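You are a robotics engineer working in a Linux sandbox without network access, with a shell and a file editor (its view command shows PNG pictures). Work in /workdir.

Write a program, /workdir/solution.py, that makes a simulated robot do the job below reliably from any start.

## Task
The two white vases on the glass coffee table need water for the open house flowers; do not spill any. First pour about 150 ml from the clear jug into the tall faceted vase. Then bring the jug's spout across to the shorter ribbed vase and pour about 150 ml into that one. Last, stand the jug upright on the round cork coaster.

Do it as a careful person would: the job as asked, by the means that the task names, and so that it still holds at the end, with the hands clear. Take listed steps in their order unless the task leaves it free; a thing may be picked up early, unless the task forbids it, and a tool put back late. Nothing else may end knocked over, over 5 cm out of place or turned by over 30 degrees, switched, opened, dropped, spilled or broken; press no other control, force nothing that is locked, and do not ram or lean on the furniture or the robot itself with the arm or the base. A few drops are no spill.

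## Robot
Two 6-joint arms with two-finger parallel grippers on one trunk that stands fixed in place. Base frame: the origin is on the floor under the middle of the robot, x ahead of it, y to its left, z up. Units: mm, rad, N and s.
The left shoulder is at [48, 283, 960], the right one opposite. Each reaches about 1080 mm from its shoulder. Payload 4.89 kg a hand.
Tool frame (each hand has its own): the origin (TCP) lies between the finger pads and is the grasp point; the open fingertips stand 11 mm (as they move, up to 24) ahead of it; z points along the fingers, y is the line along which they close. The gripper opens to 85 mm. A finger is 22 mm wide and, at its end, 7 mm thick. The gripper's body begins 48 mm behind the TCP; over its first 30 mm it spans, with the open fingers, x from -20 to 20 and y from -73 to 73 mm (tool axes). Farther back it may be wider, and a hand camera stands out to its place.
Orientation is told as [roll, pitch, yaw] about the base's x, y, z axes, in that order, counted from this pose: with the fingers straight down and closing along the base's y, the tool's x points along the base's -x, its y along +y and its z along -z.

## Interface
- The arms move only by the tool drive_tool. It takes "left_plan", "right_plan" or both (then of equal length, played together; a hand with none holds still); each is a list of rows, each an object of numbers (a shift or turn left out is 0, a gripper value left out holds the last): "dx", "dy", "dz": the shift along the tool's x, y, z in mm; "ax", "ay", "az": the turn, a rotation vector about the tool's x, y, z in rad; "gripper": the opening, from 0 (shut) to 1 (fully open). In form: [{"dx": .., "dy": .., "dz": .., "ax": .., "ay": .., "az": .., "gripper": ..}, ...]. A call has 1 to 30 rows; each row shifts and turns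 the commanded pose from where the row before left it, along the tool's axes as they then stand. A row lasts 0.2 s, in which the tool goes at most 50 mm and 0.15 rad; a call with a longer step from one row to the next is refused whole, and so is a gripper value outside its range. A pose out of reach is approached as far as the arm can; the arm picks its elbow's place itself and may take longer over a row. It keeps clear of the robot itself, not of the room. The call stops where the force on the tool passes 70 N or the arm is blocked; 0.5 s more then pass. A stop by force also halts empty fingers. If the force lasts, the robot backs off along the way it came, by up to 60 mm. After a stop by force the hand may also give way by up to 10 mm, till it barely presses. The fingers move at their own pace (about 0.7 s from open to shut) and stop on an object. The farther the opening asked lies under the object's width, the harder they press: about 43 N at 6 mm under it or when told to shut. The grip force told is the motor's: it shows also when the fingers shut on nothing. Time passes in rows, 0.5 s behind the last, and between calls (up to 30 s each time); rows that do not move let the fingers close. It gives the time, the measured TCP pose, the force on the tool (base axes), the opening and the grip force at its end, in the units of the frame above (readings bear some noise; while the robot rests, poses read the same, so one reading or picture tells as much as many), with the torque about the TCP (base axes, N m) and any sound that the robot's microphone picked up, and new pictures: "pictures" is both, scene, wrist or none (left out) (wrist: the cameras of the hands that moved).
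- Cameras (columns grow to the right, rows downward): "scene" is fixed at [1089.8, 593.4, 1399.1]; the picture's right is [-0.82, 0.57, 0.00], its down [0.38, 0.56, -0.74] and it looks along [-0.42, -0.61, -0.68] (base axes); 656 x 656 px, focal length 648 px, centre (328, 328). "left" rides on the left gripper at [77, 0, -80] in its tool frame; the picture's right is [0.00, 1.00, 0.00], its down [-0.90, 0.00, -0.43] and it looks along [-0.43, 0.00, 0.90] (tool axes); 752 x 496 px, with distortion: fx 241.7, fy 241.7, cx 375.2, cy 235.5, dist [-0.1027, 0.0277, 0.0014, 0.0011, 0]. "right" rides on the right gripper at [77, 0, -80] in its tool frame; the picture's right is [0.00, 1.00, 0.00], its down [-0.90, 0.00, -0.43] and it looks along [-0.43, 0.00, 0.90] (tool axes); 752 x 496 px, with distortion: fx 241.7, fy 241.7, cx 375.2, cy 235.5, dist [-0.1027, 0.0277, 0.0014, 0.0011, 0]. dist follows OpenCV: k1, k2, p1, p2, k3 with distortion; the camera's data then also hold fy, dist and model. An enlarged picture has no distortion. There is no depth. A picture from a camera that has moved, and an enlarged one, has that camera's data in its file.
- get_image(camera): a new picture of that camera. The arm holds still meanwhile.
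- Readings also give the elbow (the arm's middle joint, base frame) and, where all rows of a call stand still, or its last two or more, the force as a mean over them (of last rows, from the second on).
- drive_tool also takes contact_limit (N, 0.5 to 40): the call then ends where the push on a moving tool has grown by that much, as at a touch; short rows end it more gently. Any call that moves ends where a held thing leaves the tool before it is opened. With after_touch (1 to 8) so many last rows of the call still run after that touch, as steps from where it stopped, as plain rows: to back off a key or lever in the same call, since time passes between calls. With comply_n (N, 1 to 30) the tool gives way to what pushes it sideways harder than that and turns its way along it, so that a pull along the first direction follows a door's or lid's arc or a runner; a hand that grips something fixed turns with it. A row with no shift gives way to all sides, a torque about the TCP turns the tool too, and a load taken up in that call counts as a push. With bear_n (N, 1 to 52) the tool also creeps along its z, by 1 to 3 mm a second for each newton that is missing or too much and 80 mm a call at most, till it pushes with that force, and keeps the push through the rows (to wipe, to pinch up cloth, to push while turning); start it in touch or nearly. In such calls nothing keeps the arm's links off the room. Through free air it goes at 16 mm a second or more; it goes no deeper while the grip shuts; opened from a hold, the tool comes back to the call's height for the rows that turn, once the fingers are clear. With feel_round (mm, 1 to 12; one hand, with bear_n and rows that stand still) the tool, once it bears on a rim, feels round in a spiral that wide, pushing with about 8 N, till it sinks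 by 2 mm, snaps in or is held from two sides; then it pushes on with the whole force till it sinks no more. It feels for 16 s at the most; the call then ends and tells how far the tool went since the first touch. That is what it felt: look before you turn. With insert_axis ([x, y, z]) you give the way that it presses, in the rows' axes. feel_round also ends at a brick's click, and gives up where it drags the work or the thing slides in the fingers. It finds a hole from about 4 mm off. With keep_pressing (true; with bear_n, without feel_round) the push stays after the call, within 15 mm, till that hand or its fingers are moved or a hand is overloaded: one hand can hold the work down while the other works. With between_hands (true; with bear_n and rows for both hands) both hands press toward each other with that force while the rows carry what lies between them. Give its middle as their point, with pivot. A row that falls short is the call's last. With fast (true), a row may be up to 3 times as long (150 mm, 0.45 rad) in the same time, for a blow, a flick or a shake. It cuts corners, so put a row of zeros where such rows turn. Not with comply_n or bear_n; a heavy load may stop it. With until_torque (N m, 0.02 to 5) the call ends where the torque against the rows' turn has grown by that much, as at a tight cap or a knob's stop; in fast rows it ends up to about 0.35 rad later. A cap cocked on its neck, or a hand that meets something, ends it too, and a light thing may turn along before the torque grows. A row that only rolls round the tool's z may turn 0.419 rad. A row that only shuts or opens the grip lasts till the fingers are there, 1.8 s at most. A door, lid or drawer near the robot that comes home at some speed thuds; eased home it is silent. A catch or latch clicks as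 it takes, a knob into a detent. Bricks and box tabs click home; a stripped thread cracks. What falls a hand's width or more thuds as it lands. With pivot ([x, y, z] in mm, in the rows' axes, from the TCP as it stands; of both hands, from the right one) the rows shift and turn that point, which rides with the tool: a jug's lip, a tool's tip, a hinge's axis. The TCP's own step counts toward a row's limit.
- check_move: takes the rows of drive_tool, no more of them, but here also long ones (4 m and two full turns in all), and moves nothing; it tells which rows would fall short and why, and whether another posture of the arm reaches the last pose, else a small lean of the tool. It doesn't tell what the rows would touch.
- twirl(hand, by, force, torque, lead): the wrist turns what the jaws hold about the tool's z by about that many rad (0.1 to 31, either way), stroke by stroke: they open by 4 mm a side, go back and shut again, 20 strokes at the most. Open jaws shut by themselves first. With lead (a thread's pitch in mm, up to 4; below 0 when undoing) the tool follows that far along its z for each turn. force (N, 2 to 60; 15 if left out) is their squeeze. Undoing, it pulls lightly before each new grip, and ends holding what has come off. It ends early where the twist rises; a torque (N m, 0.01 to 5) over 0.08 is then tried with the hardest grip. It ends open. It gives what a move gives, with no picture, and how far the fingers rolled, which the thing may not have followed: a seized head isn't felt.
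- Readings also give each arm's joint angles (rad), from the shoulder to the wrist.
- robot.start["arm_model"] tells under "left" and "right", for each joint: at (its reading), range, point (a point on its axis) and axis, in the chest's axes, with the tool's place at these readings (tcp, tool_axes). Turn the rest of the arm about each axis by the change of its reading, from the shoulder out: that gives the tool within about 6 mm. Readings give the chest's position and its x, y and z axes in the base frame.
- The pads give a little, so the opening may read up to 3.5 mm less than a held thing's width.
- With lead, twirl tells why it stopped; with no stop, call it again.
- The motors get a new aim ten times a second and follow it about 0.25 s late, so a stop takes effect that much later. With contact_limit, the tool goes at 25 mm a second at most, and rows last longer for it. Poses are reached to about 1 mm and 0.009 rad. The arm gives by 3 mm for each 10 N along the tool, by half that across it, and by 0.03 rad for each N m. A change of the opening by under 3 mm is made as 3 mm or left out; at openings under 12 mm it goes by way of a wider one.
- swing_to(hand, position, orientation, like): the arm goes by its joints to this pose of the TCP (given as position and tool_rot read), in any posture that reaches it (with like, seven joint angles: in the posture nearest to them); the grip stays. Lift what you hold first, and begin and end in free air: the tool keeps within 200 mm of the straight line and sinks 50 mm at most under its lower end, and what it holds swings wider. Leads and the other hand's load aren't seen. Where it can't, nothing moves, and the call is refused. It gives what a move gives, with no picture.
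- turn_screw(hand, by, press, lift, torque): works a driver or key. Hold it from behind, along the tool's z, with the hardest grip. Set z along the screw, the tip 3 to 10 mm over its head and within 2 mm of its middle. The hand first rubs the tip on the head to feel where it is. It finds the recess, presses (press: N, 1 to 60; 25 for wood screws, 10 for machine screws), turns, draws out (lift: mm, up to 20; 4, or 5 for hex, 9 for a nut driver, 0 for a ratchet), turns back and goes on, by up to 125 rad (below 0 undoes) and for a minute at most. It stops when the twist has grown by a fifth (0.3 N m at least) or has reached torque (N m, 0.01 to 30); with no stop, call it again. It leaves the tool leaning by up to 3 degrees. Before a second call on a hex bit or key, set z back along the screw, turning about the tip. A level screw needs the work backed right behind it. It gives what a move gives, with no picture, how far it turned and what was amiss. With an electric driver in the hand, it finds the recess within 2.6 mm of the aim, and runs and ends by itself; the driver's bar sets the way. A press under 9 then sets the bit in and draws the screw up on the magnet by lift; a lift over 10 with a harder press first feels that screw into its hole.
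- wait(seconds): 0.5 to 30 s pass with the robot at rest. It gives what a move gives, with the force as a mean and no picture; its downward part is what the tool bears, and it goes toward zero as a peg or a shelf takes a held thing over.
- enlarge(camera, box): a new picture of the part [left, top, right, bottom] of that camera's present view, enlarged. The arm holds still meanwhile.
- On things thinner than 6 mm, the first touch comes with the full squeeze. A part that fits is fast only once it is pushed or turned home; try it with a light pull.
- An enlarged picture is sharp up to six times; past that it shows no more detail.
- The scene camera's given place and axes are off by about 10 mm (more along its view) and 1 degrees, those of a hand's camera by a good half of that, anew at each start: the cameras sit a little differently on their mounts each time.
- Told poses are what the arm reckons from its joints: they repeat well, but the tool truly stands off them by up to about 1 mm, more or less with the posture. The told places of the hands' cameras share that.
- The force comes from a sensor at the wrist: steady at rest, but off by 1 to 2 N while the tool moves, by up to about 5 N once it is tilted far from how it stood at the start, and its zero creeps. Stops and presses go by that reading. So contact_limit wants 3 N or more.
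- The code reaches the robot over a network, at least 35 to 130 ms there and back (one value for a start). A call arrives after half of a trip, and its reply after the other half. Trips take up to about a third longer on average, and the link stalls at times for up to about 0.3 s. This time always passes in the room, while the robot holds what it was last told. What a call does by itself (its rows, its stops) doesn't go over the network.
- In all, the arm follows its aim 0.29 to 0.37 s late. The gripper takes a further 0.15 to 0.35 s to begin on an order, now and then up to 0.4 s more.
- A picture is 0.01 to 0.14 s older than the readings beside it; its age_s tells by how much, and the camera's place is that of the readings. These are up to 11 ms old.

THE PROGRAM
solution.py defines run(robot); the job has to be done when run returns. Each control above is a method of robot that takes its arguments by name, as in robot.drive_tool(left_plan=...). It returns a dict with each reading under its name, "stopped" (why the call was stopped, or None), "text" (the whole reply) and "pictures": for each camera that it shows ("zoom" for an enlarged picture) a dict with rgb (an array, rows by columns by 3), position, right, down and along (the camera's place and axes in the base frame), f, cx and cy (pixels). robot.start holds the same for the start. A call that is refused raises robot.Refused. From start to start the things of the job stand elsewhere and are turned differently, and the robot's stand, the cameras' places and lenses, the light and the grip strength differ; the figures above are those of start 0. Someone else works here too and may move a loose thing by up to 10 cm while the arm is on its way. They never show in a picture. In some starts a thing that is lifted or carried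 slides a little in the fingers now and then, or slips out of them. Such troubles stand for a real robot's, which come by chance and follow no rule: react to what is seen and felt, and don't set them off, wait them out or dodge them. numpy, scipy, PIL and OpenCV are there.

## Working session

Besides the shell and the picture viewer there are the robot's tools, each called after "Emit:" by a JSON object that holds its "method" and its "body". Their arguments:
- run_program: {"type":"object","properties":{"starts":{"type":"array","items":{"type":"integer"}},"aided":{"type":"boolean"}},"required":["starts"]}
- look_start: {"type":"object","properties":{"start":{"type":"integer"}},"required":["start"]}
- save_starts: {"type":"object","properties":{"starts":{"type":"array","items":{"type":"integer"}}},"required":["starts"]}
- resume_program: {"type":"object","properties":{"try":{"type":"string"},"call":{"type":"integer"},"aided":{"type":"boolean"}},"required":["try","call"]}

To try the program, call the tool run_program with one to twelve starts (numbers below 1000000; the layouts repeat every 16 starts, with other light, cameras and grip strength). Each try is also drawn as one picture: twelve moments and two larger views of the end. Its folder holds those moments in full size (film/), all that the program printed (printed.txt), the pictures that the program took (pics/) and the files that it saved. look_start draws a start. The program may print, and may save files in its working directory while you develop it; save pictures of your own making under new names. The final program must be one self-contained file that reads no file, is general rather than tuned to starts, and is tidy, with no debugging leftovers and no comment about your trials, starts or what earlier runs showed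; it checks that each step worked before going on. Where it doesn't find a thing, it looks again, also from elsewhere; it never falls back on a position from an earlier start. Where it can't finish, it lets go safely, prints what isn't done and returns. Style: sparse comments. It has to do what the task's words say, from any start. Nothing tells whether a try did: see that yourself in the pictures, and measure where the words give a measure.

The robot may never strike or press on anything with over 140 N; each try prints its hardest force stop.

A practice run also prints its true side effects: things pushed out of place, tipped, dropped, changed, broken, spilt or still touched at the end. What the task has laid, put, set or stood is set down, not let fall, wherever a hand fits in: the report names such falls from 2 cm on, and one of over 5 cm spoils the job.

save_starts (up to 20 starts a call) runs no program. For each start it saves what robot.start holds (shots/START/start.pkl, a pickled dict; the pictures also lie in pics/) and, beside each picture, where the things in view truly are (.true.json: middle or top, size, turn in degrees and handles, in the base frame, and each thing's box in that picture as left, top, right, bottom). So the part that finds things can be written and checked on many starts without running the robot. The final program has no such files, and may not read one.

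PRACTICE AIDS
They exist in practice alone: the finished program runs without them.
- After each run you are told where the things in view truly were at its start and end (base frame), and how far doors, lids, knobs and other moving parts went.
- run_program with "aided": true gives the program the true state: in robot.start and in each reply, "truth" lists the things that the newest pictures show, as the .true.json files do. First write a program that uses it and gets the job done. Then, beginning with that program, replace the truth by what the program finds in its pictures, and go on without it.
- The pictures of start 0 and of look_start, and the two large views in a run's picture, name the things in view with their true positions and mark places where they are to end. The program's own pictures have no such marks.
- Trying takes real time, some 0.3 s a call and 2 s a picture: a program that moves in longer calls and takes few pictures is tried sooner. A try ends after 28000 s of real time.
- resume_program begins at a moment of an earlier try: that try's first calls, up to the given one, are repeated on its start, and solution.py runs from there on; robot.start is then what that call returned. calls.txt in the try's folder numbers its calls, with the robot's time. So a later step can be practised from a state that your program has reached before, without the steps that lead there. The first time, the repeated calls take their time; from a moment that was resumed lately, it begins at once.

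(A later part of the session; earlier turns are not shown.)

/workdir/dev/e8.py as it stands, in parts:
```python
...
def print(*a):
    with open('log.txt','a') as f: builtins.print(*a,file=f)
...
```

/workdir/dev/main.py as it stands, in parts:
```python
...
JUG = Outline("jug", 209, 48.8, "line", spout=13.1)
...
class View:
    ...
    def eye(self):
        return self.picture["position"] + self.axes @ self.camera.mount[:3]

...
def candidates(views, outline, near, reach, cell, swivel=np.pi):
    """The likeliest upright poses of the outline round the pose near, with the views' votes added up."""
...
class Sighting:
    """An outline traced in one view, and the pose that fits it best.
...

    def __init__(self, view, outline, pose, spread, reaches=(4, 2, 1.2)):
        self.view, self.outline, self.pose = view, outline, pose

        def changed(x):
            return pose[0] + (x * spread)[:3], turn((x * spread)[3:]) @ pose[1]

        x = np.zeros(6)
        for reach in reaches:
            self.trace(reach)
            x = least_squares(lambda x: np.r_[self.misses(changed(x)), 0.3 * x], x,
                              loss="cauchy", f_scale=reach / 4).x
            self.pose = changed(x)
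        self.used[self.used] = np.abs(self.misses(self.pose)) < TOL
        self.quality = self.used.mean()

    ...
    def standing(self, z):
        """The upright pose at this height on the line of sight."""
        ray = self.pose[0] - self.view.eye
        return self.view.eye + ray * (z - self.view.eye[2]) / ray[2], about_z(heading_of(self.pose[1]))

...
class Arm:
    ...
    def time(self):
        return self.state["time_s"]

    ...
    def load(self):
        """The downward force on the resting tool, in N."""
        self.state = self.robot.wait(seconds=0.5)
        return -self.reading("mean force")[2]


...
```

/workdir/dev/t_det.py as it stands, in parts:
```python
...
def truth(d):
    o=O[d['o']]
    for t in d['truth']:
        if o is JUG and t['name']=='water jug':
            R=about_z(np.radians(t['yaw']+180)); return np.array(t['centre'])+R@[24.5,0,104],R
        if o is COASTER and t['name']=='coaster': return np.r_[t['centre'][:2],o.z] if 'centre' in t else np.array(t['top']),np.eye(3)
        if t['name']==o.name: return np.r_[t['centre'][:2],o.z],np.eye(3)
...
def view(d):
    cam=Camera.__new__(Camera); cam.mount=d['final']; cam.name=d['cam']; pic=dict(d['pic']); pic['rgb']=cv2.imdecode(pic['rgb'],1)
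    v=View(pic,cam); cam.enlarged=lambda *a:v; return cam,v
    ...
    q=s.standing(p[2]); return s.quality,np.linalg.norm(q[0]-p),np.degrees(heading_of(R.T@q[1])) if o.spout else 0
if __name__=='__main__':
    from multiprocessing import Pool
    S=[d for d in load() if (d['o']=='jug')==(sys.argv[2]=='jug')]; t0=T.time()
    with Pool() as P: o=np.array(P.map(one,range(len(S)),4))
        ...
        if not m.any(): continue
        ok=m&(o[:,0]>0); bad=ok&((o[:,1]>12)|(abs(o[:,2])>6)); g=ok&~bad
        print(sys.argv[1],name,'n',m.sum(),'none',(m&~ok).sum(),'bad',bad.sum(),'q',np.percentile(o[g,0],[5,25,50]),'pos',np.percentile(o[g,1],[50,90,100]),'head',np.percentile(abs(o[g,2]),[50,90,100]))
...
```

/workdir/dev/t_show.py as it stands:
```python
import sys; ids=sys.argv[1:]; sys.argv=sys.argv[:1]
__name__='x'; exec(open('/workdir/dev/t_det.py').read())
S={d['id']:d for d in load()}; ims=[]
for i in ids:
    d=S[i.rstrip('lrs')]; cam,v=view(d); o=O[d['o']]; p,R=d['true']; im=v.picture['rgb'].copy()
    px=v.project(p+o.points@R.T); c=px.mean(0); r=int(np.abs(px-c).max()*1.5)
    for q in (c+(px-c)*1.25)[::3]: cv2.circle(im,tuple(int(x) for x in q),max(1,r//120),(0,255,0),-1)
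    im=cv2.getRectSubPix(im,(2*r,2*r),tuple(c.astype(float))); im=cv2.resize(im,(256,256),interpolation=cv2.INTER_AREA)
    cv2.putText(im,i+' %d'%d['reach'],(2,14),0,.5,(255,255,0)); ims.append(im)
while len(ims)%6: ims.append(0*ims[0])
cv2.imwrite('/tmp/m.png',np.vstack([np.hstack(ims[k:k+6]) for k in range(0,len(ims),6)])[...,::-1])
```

```bash
cd /workdir; python3 - <<'E'
s=open('dev/t_det.py').read()
s=s.replace("if __name__=='__main__':","""def fp(k):
    d=F[k]; cam,v=view(d); qs=[0]
    J=truth({'o':'jug','truth':d['truth']})
    for pose in candidates([v],JUG,(d['near'][0],np.eye(3)),100,1.5):
        s=Sighting(v,JUG,pose,[5,5,8,.05,.05,.05])
        if J is None or np.linalg.norm(s.standing(J[0][2])[0]-J[0])>25: qs.append(s.quality)
    return max(qs)
if __name__=='__main__':""")
s=s.replace("    S=[d for d in load() if (d['o']=='jug')==(sys.argv[2]=='jug')]; t0=T.time()","    A=load(); S=[d for d in A if (d['o']=='jug')==(sys.argv[2]!='other')]; t0=T.time(); F=A[::4]")
s+="""    if sys.argv[2]=='jug':
        with Pool() as P: q=np.array(P.map(fp,range(len(F)),4))
        print('false positives',np.sort(q)[-6:],[F[i]['id'] for i in np.argsort(q)[-3:]],np.median(q))
"""
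s=s.replace("bad=ok&((o[:,1]>12)|","bad=ok&((o[:,1]>20)|")
open('dev/t_det.py','w').write(s)
E
sed -i 's/reaches=(4, 2, 1.2)/reaches=(3, 2, 1.8)/; s/TOL=0.5/TOL=0.75/' dev/main.py
python3 dev/t_det.py a jug | grep -v "^none";  python3 dev/t_det.py b jug "FAINT=0.03=>FAINT=0.08" | grep -v "^none"; python3 dev/t_det.py c jug "WID=2.5=>WID=1.8" "BL=0.7=>BL=0.5" | grep -v "^none"; python3 dev/t_det.py d jug "swivel, 0.15=>swivel, 0.075" | grep -v "^none"; python3 dev/t_show.py 25s131:36 25s135:36 25s115:42 25s115:32 25s60:37 25s63:49
```

```text
a ('left', False) n 36 none 0 bad 0 q [0.68 0.92 0.97] pos [1.84 3.34 5.02] head [0.26 0.53 0.66]
a ('right', False) n 113 none 1 bad 0 q [0.73 0.84 0.95] pos [1.39 3.62 4.83] head [0.37 1.31 2.01]
a ('right', True) n 79 none 2 bad 2 q [0.66 0.78 0.91] pos [2.27 4.98 7.13] head [0.6  1.97 5.43]
       25s60:37 jug 25 [0.64 1.15 6.07]
       25s63:49 jug 25 [0.67 0.3  9.66]
a ('scene', False) n 109 none 2 bad 0 q [0.77 0.84 0.92] pos [ 3.11  8.5  18.64] head [0.51 0.98 1.95]
a ('scene', True) n 81 none 9 bad 7 q [0.69 0.79 0.86] pos [ 4.8   7.91 10.59] head [0.79 3.23 4.99]
       25s115:42 jug 25 [ 0.7   9.26 -8.59]
       25s115:44 jug 60 [ 0.66  9.58 -8.52]
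       25s115:46 jug 25 [ 0.7   9.01 -7.59]
       25s115:48 jug 60 [ 0.65  9.45 -8.22]
       25s115:49 jug 60 [ 0.65  9.53 -9.03]
       25s131:36 jug 25 [0.86 3.61 7.34]
       25s135:36 jug 25 [ 0.82 15.54 12.95]
false positives [0.71 0.72 0.76 0.77 0.78 0.78] ['25s115:72', '25s147:65', '25s61:59'] 0.43333333333333335
b ('left', False) n 36 none 0 bad 0 q [0.68 0.92 0.97] pos [1.84 3.34 5.02] head [0.25 0.53 0.66]
b ('right', False) n 113 none 1 bad 0 q [0.73 0.84 0.95] pos [1.39 3.62 4.83] head [0.37 1.31 2.01]
b ('right', True) n 79 none 2 bad 2 q [0.66 0.78 0.91] pos [2.27 4.98 7.13] head [0.62 2.05 5.43]
       25s60:37 jug 25 [0.64 1.15 6.07]
       25s63:68 jug 25 [ 0.61  0.87 12.31]
b ('scene', False) n 109 none 2 bad 0 q [0.77 0.84 0.92] pos [ 3.11  8.5  18.64] head [0.52 0.98 1.95]
b ('scene', True) n 81 none 9 bad 6 q [0.69 0.79 0.86] pos [ 4.82  8.18 15.54] head [0.8  3.2  4.99]
       25s115:42 jug 25 [ 0.7   9.26 -8.59]
       25s115:44 jug 60 [ 0.66  9.58 -8.52]
       25s115:46 jug 25 [ 0.7   9.01 -7.59]
       25s115:48 jug 60 [ 0.62  9.55 -8.09]
       25s115:49 jug 60 [ 0.65  9.53 -9.03]
       25s131:36 jug 25 [0.86 3.61 7.34]
false positives [0.71 0.71 0.75 0.76 0.76 0.77] ['25s61:19', '25s147:65', '25s115:72'] 0.44166666666666665
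c ('left', False) n 36 none 0 bad 0 q [0.68 0.92 0.97] pos [1.84 3.34 5.02] head [0.27 0.53 0.66]
c ('right', False) n 113 none 1 bad 0 q [0.73 0.84 0.95] pos [1.38 3.62 4.83] head [0.38 1.3  2.01]
c ('right', True) n 79 none 2 bad 1 q [0.66 0.78 0.9 ] pos [2.23 4.94 7.07] head [0.59 1.72 5.43]
       25s60:37 jug 25 [0.64 1.15 6.07]
c ('scene', False) n 109 none 2 bad 0 q [0.78 0.84 0.92] pos [ 3.11  8.52 18.64] head [0.51 0.97 1.95]
c ('scene', True) n 81 none 9 bad 6 q [0.71 0.79 0.85] pos [ 4.82  8.18 10.59] head [0.79 3.4  5.97]
       25s115:42 jug 25 [ 0.75  9.02 -6.14]
       25s115:44 jug 60 [ 0.67  9.43 -6.87]
       25s115:48 jug 60 [ 0.62  9.55 -8.09]
       25s115:49 jug 60 [ 0.65  9.53 -9.03]
       25s131:36 jug 25 [0.86 3.61 7.34]
       25s135:36 jug 25 [  0.82  15.63 -14.31]
false positives [0.74 0.75 0.76 0.76 0.76 0.77] ['25s115:80', '25s147:65', '25s115:72'] 0.43333333333333335
d ('left', False) n 36 none 0 bad 0 q [0.68 0.93 0.97] pos [1.84 3.34 5.01] head [0.26 0.53 0.69]
d ('right', False) n 113 none 2 bad 0 q [0.73 0.84 0.95] pos [1.38 3.71 4.83] head [0.34 1.3  1.99]
d ('right', True) n 79 none 3 bad 1 q [0.66 0.78 0.91] pos [2.27 4.98 7.13] head [0.66 2.14 5.43]
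       25s60:37 jug 25 [0.64 1.15 6.07]
d ('scene', False) n 109 none 2 bad 0 q [0.77 0.84 0.92] pos [ 3.11  8.53 18.63] head [0.53 0.99 1.95]
d ('scene', True) n 81 none 10 bad 7 q [0.69 0.8  0.86] pos [ 4.77  7.94 10.59] head [0.7  3.3  5.73]
       25s115:42 jug 25 [ 0.7   9.26 -8.59]
       25s115:44 jug 60 [ 0.66  9.56 -7.47]
       25s115:46 jug 25 [ 0.7   9.01 -7.59]
       25s115:49 jug 60 [ 0.61  9.51 -8.02]
       25s131:36 jug 25 [ 0.85  3.52 12.35]
       25s135:36 jug 25 [ 0.82 15.63 17.12]
       25s63:29 jug 25 [0.82 7.32 7.41]
false positives [0.71 0.72 0.73 0.78 0.78 0.8 ] ['25s61:59', '25s147:65', '25s115:72'] 0.43333333333333335
```

View /tmp/m.png

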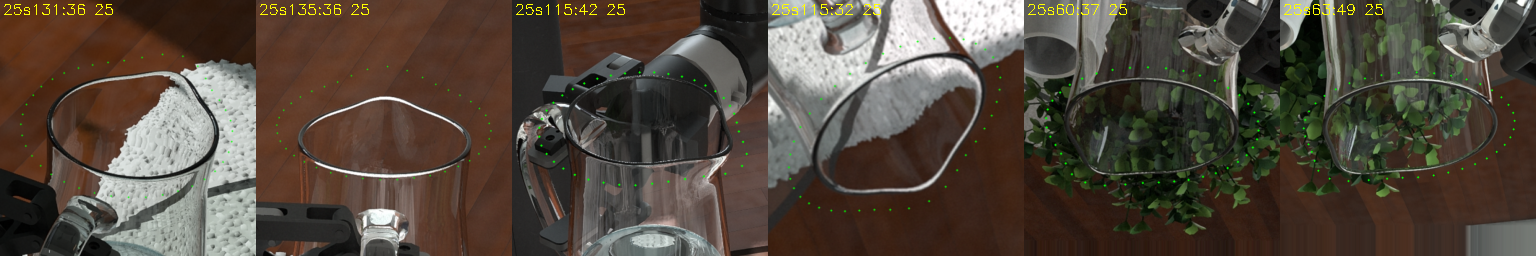

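```bash
cd /workdir && cat -n dev/main.py | sed -n 1,470p
```

```text
     1	"""Pours 150 ml from the jug into each of the two vases, then stands the jug on the coaster.
     2	
     3	The left hand holds the jug by spreading its fingers inside the handle, which keeps it from
     4	pivoting. The right hand carries a camera. A pose is a pair (position, rotation matrix).
     5	"""
     6	from itertools import product
     7	
     8	import cv2
     9	import numpy as np
    10	from scipy.ndimage import gaussian_filter1d, map_coordinates, maximum_filter1d
    11	from scipy.optimize import least_squares
    12	from scipy.spatial.transform import Rotation
    13	
    14	SIG, HALF, SM = 4, 12, 5
    15	BL=0.7; FAINT=0.03; WID=2.5; TOL=0.75
    16	UP = np.array([0.0, 0.0, 1.0])
    17	TABLE_Z = 460.0
    18	CARRY_Z = 990.0  # of the jug's rim; its foot then clears everything on the table
    19	CLEAR_Z = 840.0  # of the empty hand
    20	DOSE = 150.0
    21	FULL_TILT = 88.0  # degrees at which the jug runs empty
    22	
    23	
    24	class Trouble(Exception):
    25	    """A step of the job could not be done."""
    26	
    27	
    28	# ---------------------------------------------------------------- geometry
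    29	
    30	def unit(v):
    31	    v = np.asarray(v, float)
    32	    return v / np.linalg.norm(v, axis=-1, keepdims=True)
    33	
    34	
    35	def turn(rotvec):
    36	    return Rotation.from_rotvec(rotvec).as_matrix()
    37	
    38	
    39	def about_z(angle):
    40	    return turn([0, 0, angle])
    41	
    42	
    43	def heading_of(rotation):
    44	    return np.arctan2(rotation[1, 0], rotation[0, 0])
    45	
    46	
    47	def axes(z, x):
    48	    z = unit(z)
    49	    x = unit(x - z * np.dot(z, x))
    50	    return np.c_[x, np.cross(z, x), z]
    51	
    52	
    53	def compose(a, b):
    54	    return a[0] + a[1] @ b[0], a[1] @ b[1]
    55	
    56	
    57	def inverse(pose):
    58	    return -pose[1].T @ pose[0], pose[1].T
    59	
    60	
    61	def raised(pose, by):
    62	    return pose[0] + by * UP, pose[1]
    63	
    64	
    65	def backed(pose, by):
    66	    return pose[0] - by * pose[1][:, 2], pose[1]
    67	
    68	
    69	def mean_pose(poses):
    70	    return np.mean([p[0] for p in poses], 0), Rotation.from_matrix([p[1] for p in poses]).mean().as_matrix()
    71	
    72	
    73	def step_between(a, b):
    74	    return a[1].T @ (b[0] - a[0]), Rotation.from_matrix(a[1].T @ b[1]).as_rotvec()
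    75	
    76	
    77	def gap(a, b):
    78	    """The distance and the angle between two poses."""
    79	    return np.linalg.norm(step_between(a, b), axis=1)
    80	
    81	
    82	def between(a, b):
    83	    """The straight way between two poses, as a function of the share gone."""
    84	    rotvec = step_between(a, b)[1]
    85	    return lambda s: (a[0] + s * (b[0] - a[0]), a[1] @ turn(s * rotvec))
    86	
    87	
    88	# ---------------------------------------------------------------- seeing
    89	
    90	class Outline:
    91	    """The level, round edge by which a thing is seen. The thing's pose is that of this edge."""
    92	
    93	    def __init__(self, name, height, radius, look, spout=0.0):
    94	        self.name, self.height, self.radius, self.look, self.spout = name, height, radius, look, spout
    95	        self.z = TABLE_Z + height
    96	        angles = np.radians(np.arange(-180, 180, 3.0))
    97	        self.points = self.radius_at(angles)[:, None] * np.c_[np.cos(angles), np.sin(angles), 0 * angles]
    98	        self.tangents = unit(np.roll(self.points, -1, 0) - np.roll(self.points, 1, 0))
    99	
   100	    def radius_at(self, angle):
   101	        return self.radius + self.spout * np.exp(-(angle / 0.333) ** 2)
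   102	
   103	
   104	JUG = Outline("jug", 209, 48.8, "line", spout=13.1)
   105	TALL = Outline("tall faceted vase", 281, 26.1, "hole")
   106	RIBBED = Outline("ribbed vase", 197, 36.6, "hole")
   107	COASTER = Outline("coaster", 6, 50.0, "cork")
   108	THINGS = (JUG, TALL, RIBBED, COASTER)
   109	
   110	
   111	class View:
   112	    """A picture, with its camera's told place corrected by that camera's mount."""
   113	
   114	    def __init__(self, picture, camera):
   115	        self.picture, self.camera = picture, camera
   116	        self.axes = np.array([picture["right"], picture["down"], picture["along"]], float).T
   117	        self.size = np.array(picture["rgb"].shape[1::-1])
   118	        rgb = cv2.GaussianBlur(picture["rgb"].astype(np.float32), (0, 0), 0.7)
   119	        self.brightness = np.log(rgb.mean(2) + 10)
   120	        self.not_orange = 2 * (rgb[..., 2] - rgb[..., 0]) / (rgb.sum(2) + 30)
   121	
   122	    @property
   123	    def eye(self):
   124	        return self.picture["position"] + self.axes @ self.camera.mount[:3]
   125	
   126	    def project(self, points):
   127	        local = (points - self.eye) @ self.axes @ turn(self.camera.mount[3:])
   128	        depth = np.maximum(local[..., 2], 1.0)
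   129	        x, y = local[..., 0] / depth, local[..., 1] / depth
   130	        pic = self.picture
   131	        if "dist" in pic:
   132	            k1, k2, p1, p2, k3 = pic["dist"]
   133	            r2 = x * x + y * y
   134	            gain = 1 + r2 * (k1 + r2 * (k2 + r2 * k3))
   135	            x, y = (x * gain + 2 * p1 * x * y + p2 * (r2 + 2 * x * x),
   136	                    y * gain + 2 * p2 * x * y + p1 * (r2 + 2 * y * y))
   137	        return np.stack([pic["cx"] + pic["f"] * x, pic["cy"] + pic.get("fy", pic["f"]) * y], -1)
   138	
   139	    def shows(self, points):
   140	        pixels = self.project(points)
   141	        return np.all((pixels > 2) & (pixels < self.size - 2), -1)
   142	
   143	    def sample(self, look, points):
   144	        pixels = self.project(points) - 0.5
   145	        image = self.not_orange if look == "cork" else self.brightness
   146	        return map_coordinates(image, [pixels[..., 1], pixels[..., 0]], order=1, mode="nearest")
   147	
   148	
   149	def fit_maps(view, outline, grid, cell, headings):
   150	    """How well the outline fits the picture's edges, for each heading and each place of a level grid."""
   151	    def slope_of(image, faint):
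   152	        slope = np.array(np.gradient(image))
   153	        x, y = slope / (np.hypot(*slope) + faint)
   154	        # Glass may be darker or brighter than its ground, so there the slope's sign is dropped.
   155	        return np.array([x * x - y * y, 2 * x * y] if outline.look == "line" else [x, y])
   156	
   157	    seen = slope_of(cv2.GaussianBlur(view.sample(outline.look, grid), (0, 0), BL), FAINT) * view.shows(grid)
   158	    half = int((outline.radius + outline.spout) / cell) + 5
   159	    offset = np.tensordot([cell, 1j * cell], np.mgrid[-half:half + 1, -half:half + 1], 1)
   160	    maps = []
   161	    for heading in headings:
   162	        outside = np.abs(offset) - outline.radius_at(np.angle(offset * np.exp(-1j * heading)))
   163	        band = np.exp(-(outside / (WID if outline.look == "line" else cell)) ** 2)
   164	        kernels = slope_of(outside, 1e-6) * band / band.sum()
   165	        maps.append(sum(cv2.filter2D(s, -1, k) for s, k in zip(seen, kernels)))
   166	    return np.array(maps)
   167	
   168	
   169	def candidates(views, outline, near, reach, cell, swivel=np.pi):
   170	    """The likeliest upright poses of the outline round the pose near, with the views' votes added up."""
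   171	    offsets = np.mgrid[-reach:reach:cell, -reach:reach:cell]
   172	    grid = near[0] + np.stack([*offsets, 0 * offsets[0]], -1)
   173	    headings = heading_of(near[1]) + (np.arange(-swivel, swivel, 0.15) if outline.spout else np.zeros(1))
   174	    maps = np.array([fit_maps(view, outline, grid, cell, headings) for view in views])
   175	    slack = cv2.getStructuringElement(cv2.MORPH_ELLIPSE, (11, 11))
   176	    votes = sum(cv2.dilate(m, slack) + 0.2 * m for m in maps.max(1))
   177	    for _ in range(3):
   178	        row, column = np.unravel_index(votes.argmax(), votes.shape)
   179	        votes[np.linalg.norm(grid - grid[row, column], axis=-1) < 30] = -9
   180	        yield grid[row, column], about_z(headings[maps[:, :, row, column].sum(0).argmax()])
   181	
   182	
   183	class Sighting:
   184	    """An outline traced in one view, and the pose that fits it best.
   185	
   186	    spread tells how far the shift and the turn of the supposed pose may be off.
   187	    """
   188	
   189	    def __init__(self, view, outline, pose, spread, reaches=(3, 2, 1.8)):
   190	        self.view, self.outline, self.pose = view, outline, pose
   191	
   192	        def changed(x):
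   193	            return pose[0] + (x * spread)[:3], turn((x * spread)[3:]) @ pose[1]
   194	
   195	        x = np.zeros(6)
   196	        for reach in reaches:
   197	            self.trace(reach)
   198	            x = least_squares(lambda x: np.r_[self.misses(changed(x)), 0.3 * x], x,
   199	                              loss="cauchy", f_scale=reach / 4).x
   200	            self.pose = changed(x)
   201	        self.used[self.used] = np.abs(self.misses(self.pose)) < TOL
   202	        self.quality = self.used.mean()
   203	
   204	    def trace(self, reach):
   205	        position, rotation = self.pose
   206	        view, look = self.view, self.outline.look
   207	        points = position + self.outline.points @ rotation.T
   208	        along = self.outline.tangents @ rotation.T
   209	        across = unit(np.cross(along, view.eye - points))
   210	        offsets = np.arange(-reach - 4, reach + 4, 0.1)
   211	        profile = view.sample(look, points[:, None] + offsets[:, None] * across[:, None])
   212	        response = 10 * gaussian_filter1d(profile, SIG, order=1)
   213	        if look == "line":  # an edge on either side, of any sign
   214	            response = np.sqrt(np.abs(np.roll(response, HALF, 1) * np.roll(response, -HALF, 1)))
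   215	            response = gaussian_filter1d(response, SM)
   216	        response[:, np.abs(offsets) > reach] = 0
   217	        self.used = (response.max(1) > 0.02) & view.shows(points)
   218	        found = points + offsets[response.argmax(1), None] * across
   219	        self.pixels = view.project(found)
   220	        normal = unit((view.project(found + along) - self.pixels)[:, ::-1] * [1, -1] + 1e-9)
   221	        self.across = normal / (np.abs((normal * (view.project(found + across) - self.pixels)).sum(1, keepdims=True)) + 1e-3)
   222	
   223	    def misses(self, pose):
   224	        """How far, in mm, the outline at this pose passes from each traced point."""
   225	        pixels = self.view.project(pose[0] + self.outline.points @ pose[1].T)
   226	        return ((pixels - self.pixels) * self.across).sum(1)[self.used]
   227	
   228	    def standing(self, z):
   229	        """The upright pose at this height on the line of sight."""
   230	        ray = self.pose[0] - self.view.eye
   231	        return self.view.eye + ray * (z - self.view.eye[2]) / ray[2], about_z(heading_of(self.pose[1]))
   232	
   233	    def agrees_with(self, other, z):
   234	        return np.all(gap(self.standing(z), other.standing(z)) < [25, 0.15])
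   235	
   236	
   237	class Camera:
   238	    def __init__(self, robot, name, shift_error, turn_error):
   239	        self.robot, self.name = robot, name
   240	        self.mount = np.zeros(6)
   241	        self.spread = np.repeat([shift_error, turn_error], 3)
   242	        self.wide = View(robot.start["pictures"][name], self)
   243	
   244	    def look(self):
   245	        self.wide = View(self.robot.get_image(camera=self.name)["pictures"][self.name], self)
   246	
   247	    def enlarged(self, middle, reach):
   248	        corners = self.wide.project(middle + np.array(list(product((-reach, reach), (-reach, reach), (0,)))))
   249	        low, high = np.clip([corners.min(0), corners.max(0)], 0, self.wide.size)
   250	        if not self.wide.shows(middle) or np.min(high - low) < 12:
   251	            return None
   252	        reply = self.robot.enlarge(camera=self.name, box=[int(v) for v in (*low, *high)])
   253	        return View(reply["pictures"]["zoom"], self)
   254	
   255	    def sight(self, outline, near, reach, held=False):
   256	        """A sighting of the nearly upright thing within reach of the pose near, or None."""
   257	        tilt, swivel = (0.05, 0.45) if held else (0.01, np.pi)
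   258	        view = self.enlarged(near[0], reach + outline.radius + outline.spout)
   259	        if view is None:
   260	            return None
   261	        for pose in candidates([view], outline, near, reach + 70, 1.5, swivel):
   262	            seen = Sighting(view, outline, pose, [5, 5, 8, tilt, tilt, 0.05])
   263	            off = seen.pose[0] - near[0]
   264	            if seen.quality > 0.6 and abs(off[2]) < min(reach, 35) and np.hypot(*off[:2]) < 1.3 * reach:
   265	                return seen
   266	        return None
   267	
   268	
   269	def calibrate(cameras, found):
   270	    """Fits the cameras' mounts to all sightings; gives the things' poses and the worst mismatch."""
   271	    first = 6 * len(cameras)
   272	    guesses = {outline: seen[0].standing(outline.z) for outline, seen in found.items()}
   273	
   274	    def unpack(x):
   275	        for camera, mount in zip(cameras, x[:first].reshape(-1, 6)):
   276	            camera.mount = mount * camera.spread
   277	        return {outline: (pose[0] + shift[:3], about_z(0.02 * shift[3]) @ pose[1])
   278	                for (outline, pose), shift in zip(guesses.items(), x[first:].reshape(-1, 4))}
   279	
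   280	    def misses(poses):
   281	        return [sighting.misses(poses[outline]) for outline in found for sighting in found[outline]]
   282	
   283	    def residuals(x):
   284	        shifts = x[first:].reshape(-1, 4)
   285	        return np.concatenate([x[:first], shifts[:, 2], 0.01 * shifts[:, 3], 0.25 * np.concatenate(misses(unpack(x)))])
   286	
   287	    poses = unpack(least_squares(residuals, np.zeros(first + 4 * len(found))).x)
   288	    return poses, max(np.median(np.abs(m)) for m in misses(poses))
   289	
   290	
   291	# ---------------------------------------------------------------- moving
   292	
   293	FINGERS_DOWN = np.diag([-1.0, 1.0, -1.0])
   294	SENSOR_BEHIND = 141.0  # from the TCP to the wrist's force sensor
   295	
   296	
   297	def camera_pose(eye, target, top):
   298	    """The tool pose whose camera looks from eye, past the fingers, at target, with top up in the picture."""
   299	    rotation = axes(np.subtract(target, eye), np.array(top, float)) @ turn([0, 0.2, 0])
   300	    return eye - rotation @ [77.0, 0.0, -80.0], rotation
   301	
   302	
   303	class Arm:
   304	    JOINTS = [0, 1, 3, 4, 5, 6]
   305	
   306	    def __init__(self, robot, side):
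   307	        self.robot, self.side, self.state = robot, side, robot.start
   308	        self.camera = Camera(robot, side, 4.0, 0.007)
   309	        model, chest = robot.start["arm_model"][side], np.array(robot.start["chest position"])
   310	        self.home = np.array(model["at"])[self.JOINTS]
   311	        self.joint_axes = unit(np.array(model["axis"])[self.JOINTS])
   312	        self.joint_points = np.array(model["point"])[self.JOINTS] + chest
   313	        self.low, self.high = np.array(model["range"])[self.JOINTS].T
   314	        self.tcp = np.array(model["tcp"]) + chest
   315	        self.tool = Rotation.from_matrix(np.array(model["tool_axes"]).T).as_matrix()
   316	
   317	    def reading(self, name):
   318	        return np.array(self.state[f"{self.side}_{name}"], float)
   319	
   320	    @property
   321	    def pose(self):
   322	        return self.reading("position"), Rotation.from_euler("xyz", self.reading("tool_rot")).as_matrix() @ FINGERS_DOWN
   323	
   324	    @property
   325	    def time(self):
   326	        return self.state["time_s"]
   327	
   328	    @property
   329	    def joints(self):
   330	        return self.reading("joint angles")[self.JOINTS]
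   331	
   332	    def forward(self, joints):
   333	        turns = turn(self.joint_axes * (joints - self.home)[:, None])
   334	        rotation, shift, points, directions = np.eye(3), np.zeros(3), [], []
   335	        for point, axis, own in zip(self.joint_points, self.joint_axes, turns):
   336	            points.append(rotation @ point + shift)
   337	            directions.append(rotation @ axis)
   338	            shift, rotation = shift + rotation @ (point - own @ point), rotation @ own
   339	        return rotation @ self.tcp + shift, rotation @ self.tool, np.array(points), np.array(directions)
   340	
   341	    def solve(self, pose, posture):
   342	        """Joint angles in this posture that reach the pose, clear of the trunk and with some reserve, or None."""
   343	        joints = posture
   344	        for _ in range(40):
   345	            position, rotation, points, directions = self.forward(joints)
   346	            error = np.r_[(pose[0] - position) / 300, Rotation.from_matrix(pose[1] @ rotation.T).as_rotvec()]
   347	            if np.abs(error).max() < 1e-3:
   348	                wrist = points[3:, :2]
   349	                clear = wrist[:, 0].min() > 255 and np.linalg.norm(wrist, axis=1).min() > 295
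   350	                return joints if clear and joints[2] > 0.25 and np.sin(joints[4]) * np.sign(posture[4]) > 0.2 else None
   351	            jacobian = np.c_[np.cross(directions, position - points) / 300, directions].T
   352	            change = jacobian.T @ np.linalg.solve(jacobian @ jacobian.T + 1e-4 * np.eye(6), error)
   353	            joints = np.clip(joints + change * min(1, 0.4 / np.abs(change).max()), self.low + 0.05, self.high - 0.05)
   354	        return None
   355	
   356	    def reaches(self, poses, joints):
   357	        for pose in poses:
   358	            joints = self.solve(pose, joints)
   359	            if joints is None:
   360	                return False
   361	        return True
   362	
   363	    def drive(self, rows, **options):
   364	        self.state = self.robot.drive_tool(**{f"{self.side}_plan": rows}, **options)
   365	        return self.state["stopped"]
   366	
   367	    def follow(self, way, step=35.0, angle=0.12, contact_limit=None):
   368	        """Goes along a way, easing in and out. Returns False where a touch ended it."""
   369	        poses = [way(s) for s in np.linspace(0, 1, 21)]
   370	        count = int(np.ceil(32 * np.max([gap(a, b) / [step, angle] for a, b in zip(poses, poses[1:])]))) + 1
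   371	        legs = int(np.ceil(count / 29))
   372	        eased = (1 - np.cos(np.linspace(0, np.pi, int(np.ceil(count / legs)) + 1)[1:])) / 2
   373	        options = {"contact_limit": contact_limit} if contact_limit else {}
   374	        for leg in range(legs):
   375	            poses = [self.pose] + [way((leg + s) / legs) for s in eased]
   376	            steps = [np.concatenate(step_between(a, b)).tolist() for a, b in zip(poses, poses[1:])]
   377	            stopped = self.drive([dict(zip(("dx", "dy", "dz", "ax", "ay", "az"), s)) for s in steps], **options)
   378	            if stopped and contact_limit:
   379	                return False
   380	            if stopped or np.any(gap(self.pose, poses[-1]) > [15, 0.1]):
   381	                raise Trouble(f"the {self.side} arm did not get to its pose ({stopped or 'out of reach'})")
   382	        return True
   383	
   384	    def move(self, pose, **options):
   385	        return self.follow(between(self.pose, pose), **options)
   386	
   387	    def swing(self, pose, posture):
   388	        angles = Rotation.from_matrix(pose[1] @ FINGERS_DOWN).as_euler("xyz")
   389	        self.state = self.robot.swing_to(hand=self.side, position=pose[0].tolist(), orientation=angles.tolist(),
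   390	                                         like=np.insert(self.solve(pose, posture), 2, 0).tolist())
   391	        if self.state["stopped"]:
   392	            raise Trouble(f"the {self.side} arm was stopped ({self.state['stopped']})")
   393	
   394	    def look_from(self, eye, target, top):
   395	        self.move(camera_pose(eye, target, top))
   396	        self.camera.look()
   397	
   398	    def grip(self, opening):
   399	        self.drive([{"gripper": opening / 85}])
   400	        return float(self.reading("opening"))
   401	
   402	    def load(self):
   403	        """The downward force on the resting tool, in N."""
   404	        self.state = self.robot.wait(seconds=0.5)
   405	        return -self.reading("mean force")[2]
   406	
   407	
   408	# ---------------------------------------------------------------- measuring
   409	
   410	def capacity(tilt):
   411	    """The ml that the jug holds at this tilt (degrees, 55 and more)."""
   412	    return 402 - 29.6 * (tilt - 72) + 0.3 * (tilt - 72) ** 2
   413	
   414	
   415	def flow(above_lip):
   416	    """The ml a second that run out while so many ml stand higher than the lip."""
   417	    return 14.5 * (np.maximum(above_lip, 0) / 50) ** 1.3
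   418	
   419	
   420	class Meter:
   421	    """Tells how much has been poured: a particle filter that follows the flow and checks it by weighing.
   422	
   423	    The jug is weighed by the force and by its moment about the wrist. Each particle tracks the sensor's
   424	    errors, in ml: the force's zero, which is lost with every move; the moment's zero; what the last
   425	    move added to that; and its drift for each degree of tilt.
   426	    """
   427	
   428	    COUNT = 30000
   429	    SOURCES = np.array([[1.0, 0, 0, 0], [0, 1, 1, 0]])
   430	    NOISE = np.diag([1.9, 4.8]) ** 2
   431	    CREEP = np.diag([1.3, 0.5, 0, 0]) ** 2
   432	    JUMP = np.diag([60, 0.5, 6.5, 0.05]) ** 2
   433	
   434	    def __init__(self, time, tilt):
   435	        self.random = np.random.default_rng(0)
   436	        self.above_lip, self.poured = np.linspace(50 - capacity(tilt), 30, self.COUNT), np.zeros(self.COUNT)
   437	        self.errors, self.doubt = np.zeros((4, self.COUNT)), np.diag([1e4, 1e4, 6.5, 0.7]) ** 2
   438	        self.time, self.tilt, self.readings = time, tilt, 0
   439	
   440	    def scatter(self, size, chance=1.0):
   441	        return self.random.normal(0, size, self.COUNT) * (self.random.random(self.COUNT) < chance)
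   442	
   443	    def advance(self, time):
   444	        step = (time - self.time) / 10 * (1 + self.scatter(0.08))
   445	        for _ in range(10):
   446	            gone = flow(self.above_lip) * step
   447	            self.above_lip -= gone
   448	            self.poured += gone
   449	        self.above_lip += self.scatter(50, chance=0.001)  # the jug may pivot or slide in the hand
   450	        self.errors[1] += self.scatter(50, chance=0.001)
   451	        self.time = time
   452	
   453	    def tilted(self, time, tilt):
   454	        self.advance(time)
   455	        self.above_lip += capacity(self.tilt) - capacity(tilt) + self.scatter(3)
   456	        carry = np.array([[1, 0, 0, 0], [0, 1, 0, tilt - self.tilt], [0, 0, 0, 0], [0, 0, 0, 1]])
   457	        self.errors, self.doubt = carry @ self.errors, carry @ self.doubt @ carry.T + self.JUMP
   458	        self.tilt, self.readings = tilt, 0
   459	
   460	    def weighed(self, time, weights):
   461	        """Gives the ml poured so far and the ml that stand higher than the lip."""
   462	        self.advance(time)
   463	        self.readings += 1
   464	        self.doubt += self.CREEP
   465	        gone = self.poured + np.outer([0, 0.3], flow(self.above_lip))  # the moment is read 0.3 s later
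   466	        miss = weights[:, None] + gone - self.SOURCES @ self.errors
   467	        trust = np.linalg.inv(self.SOURCES @ self.doubt @ self.SOURCES.T + self.NOISE)
   468	        gain = self.doubt @ self.SOURCES.T @ trust
   469	        self.errors += gain @ miss
   470	        self.doubt -= gain @ self.SOURCES @ self.doubt
```

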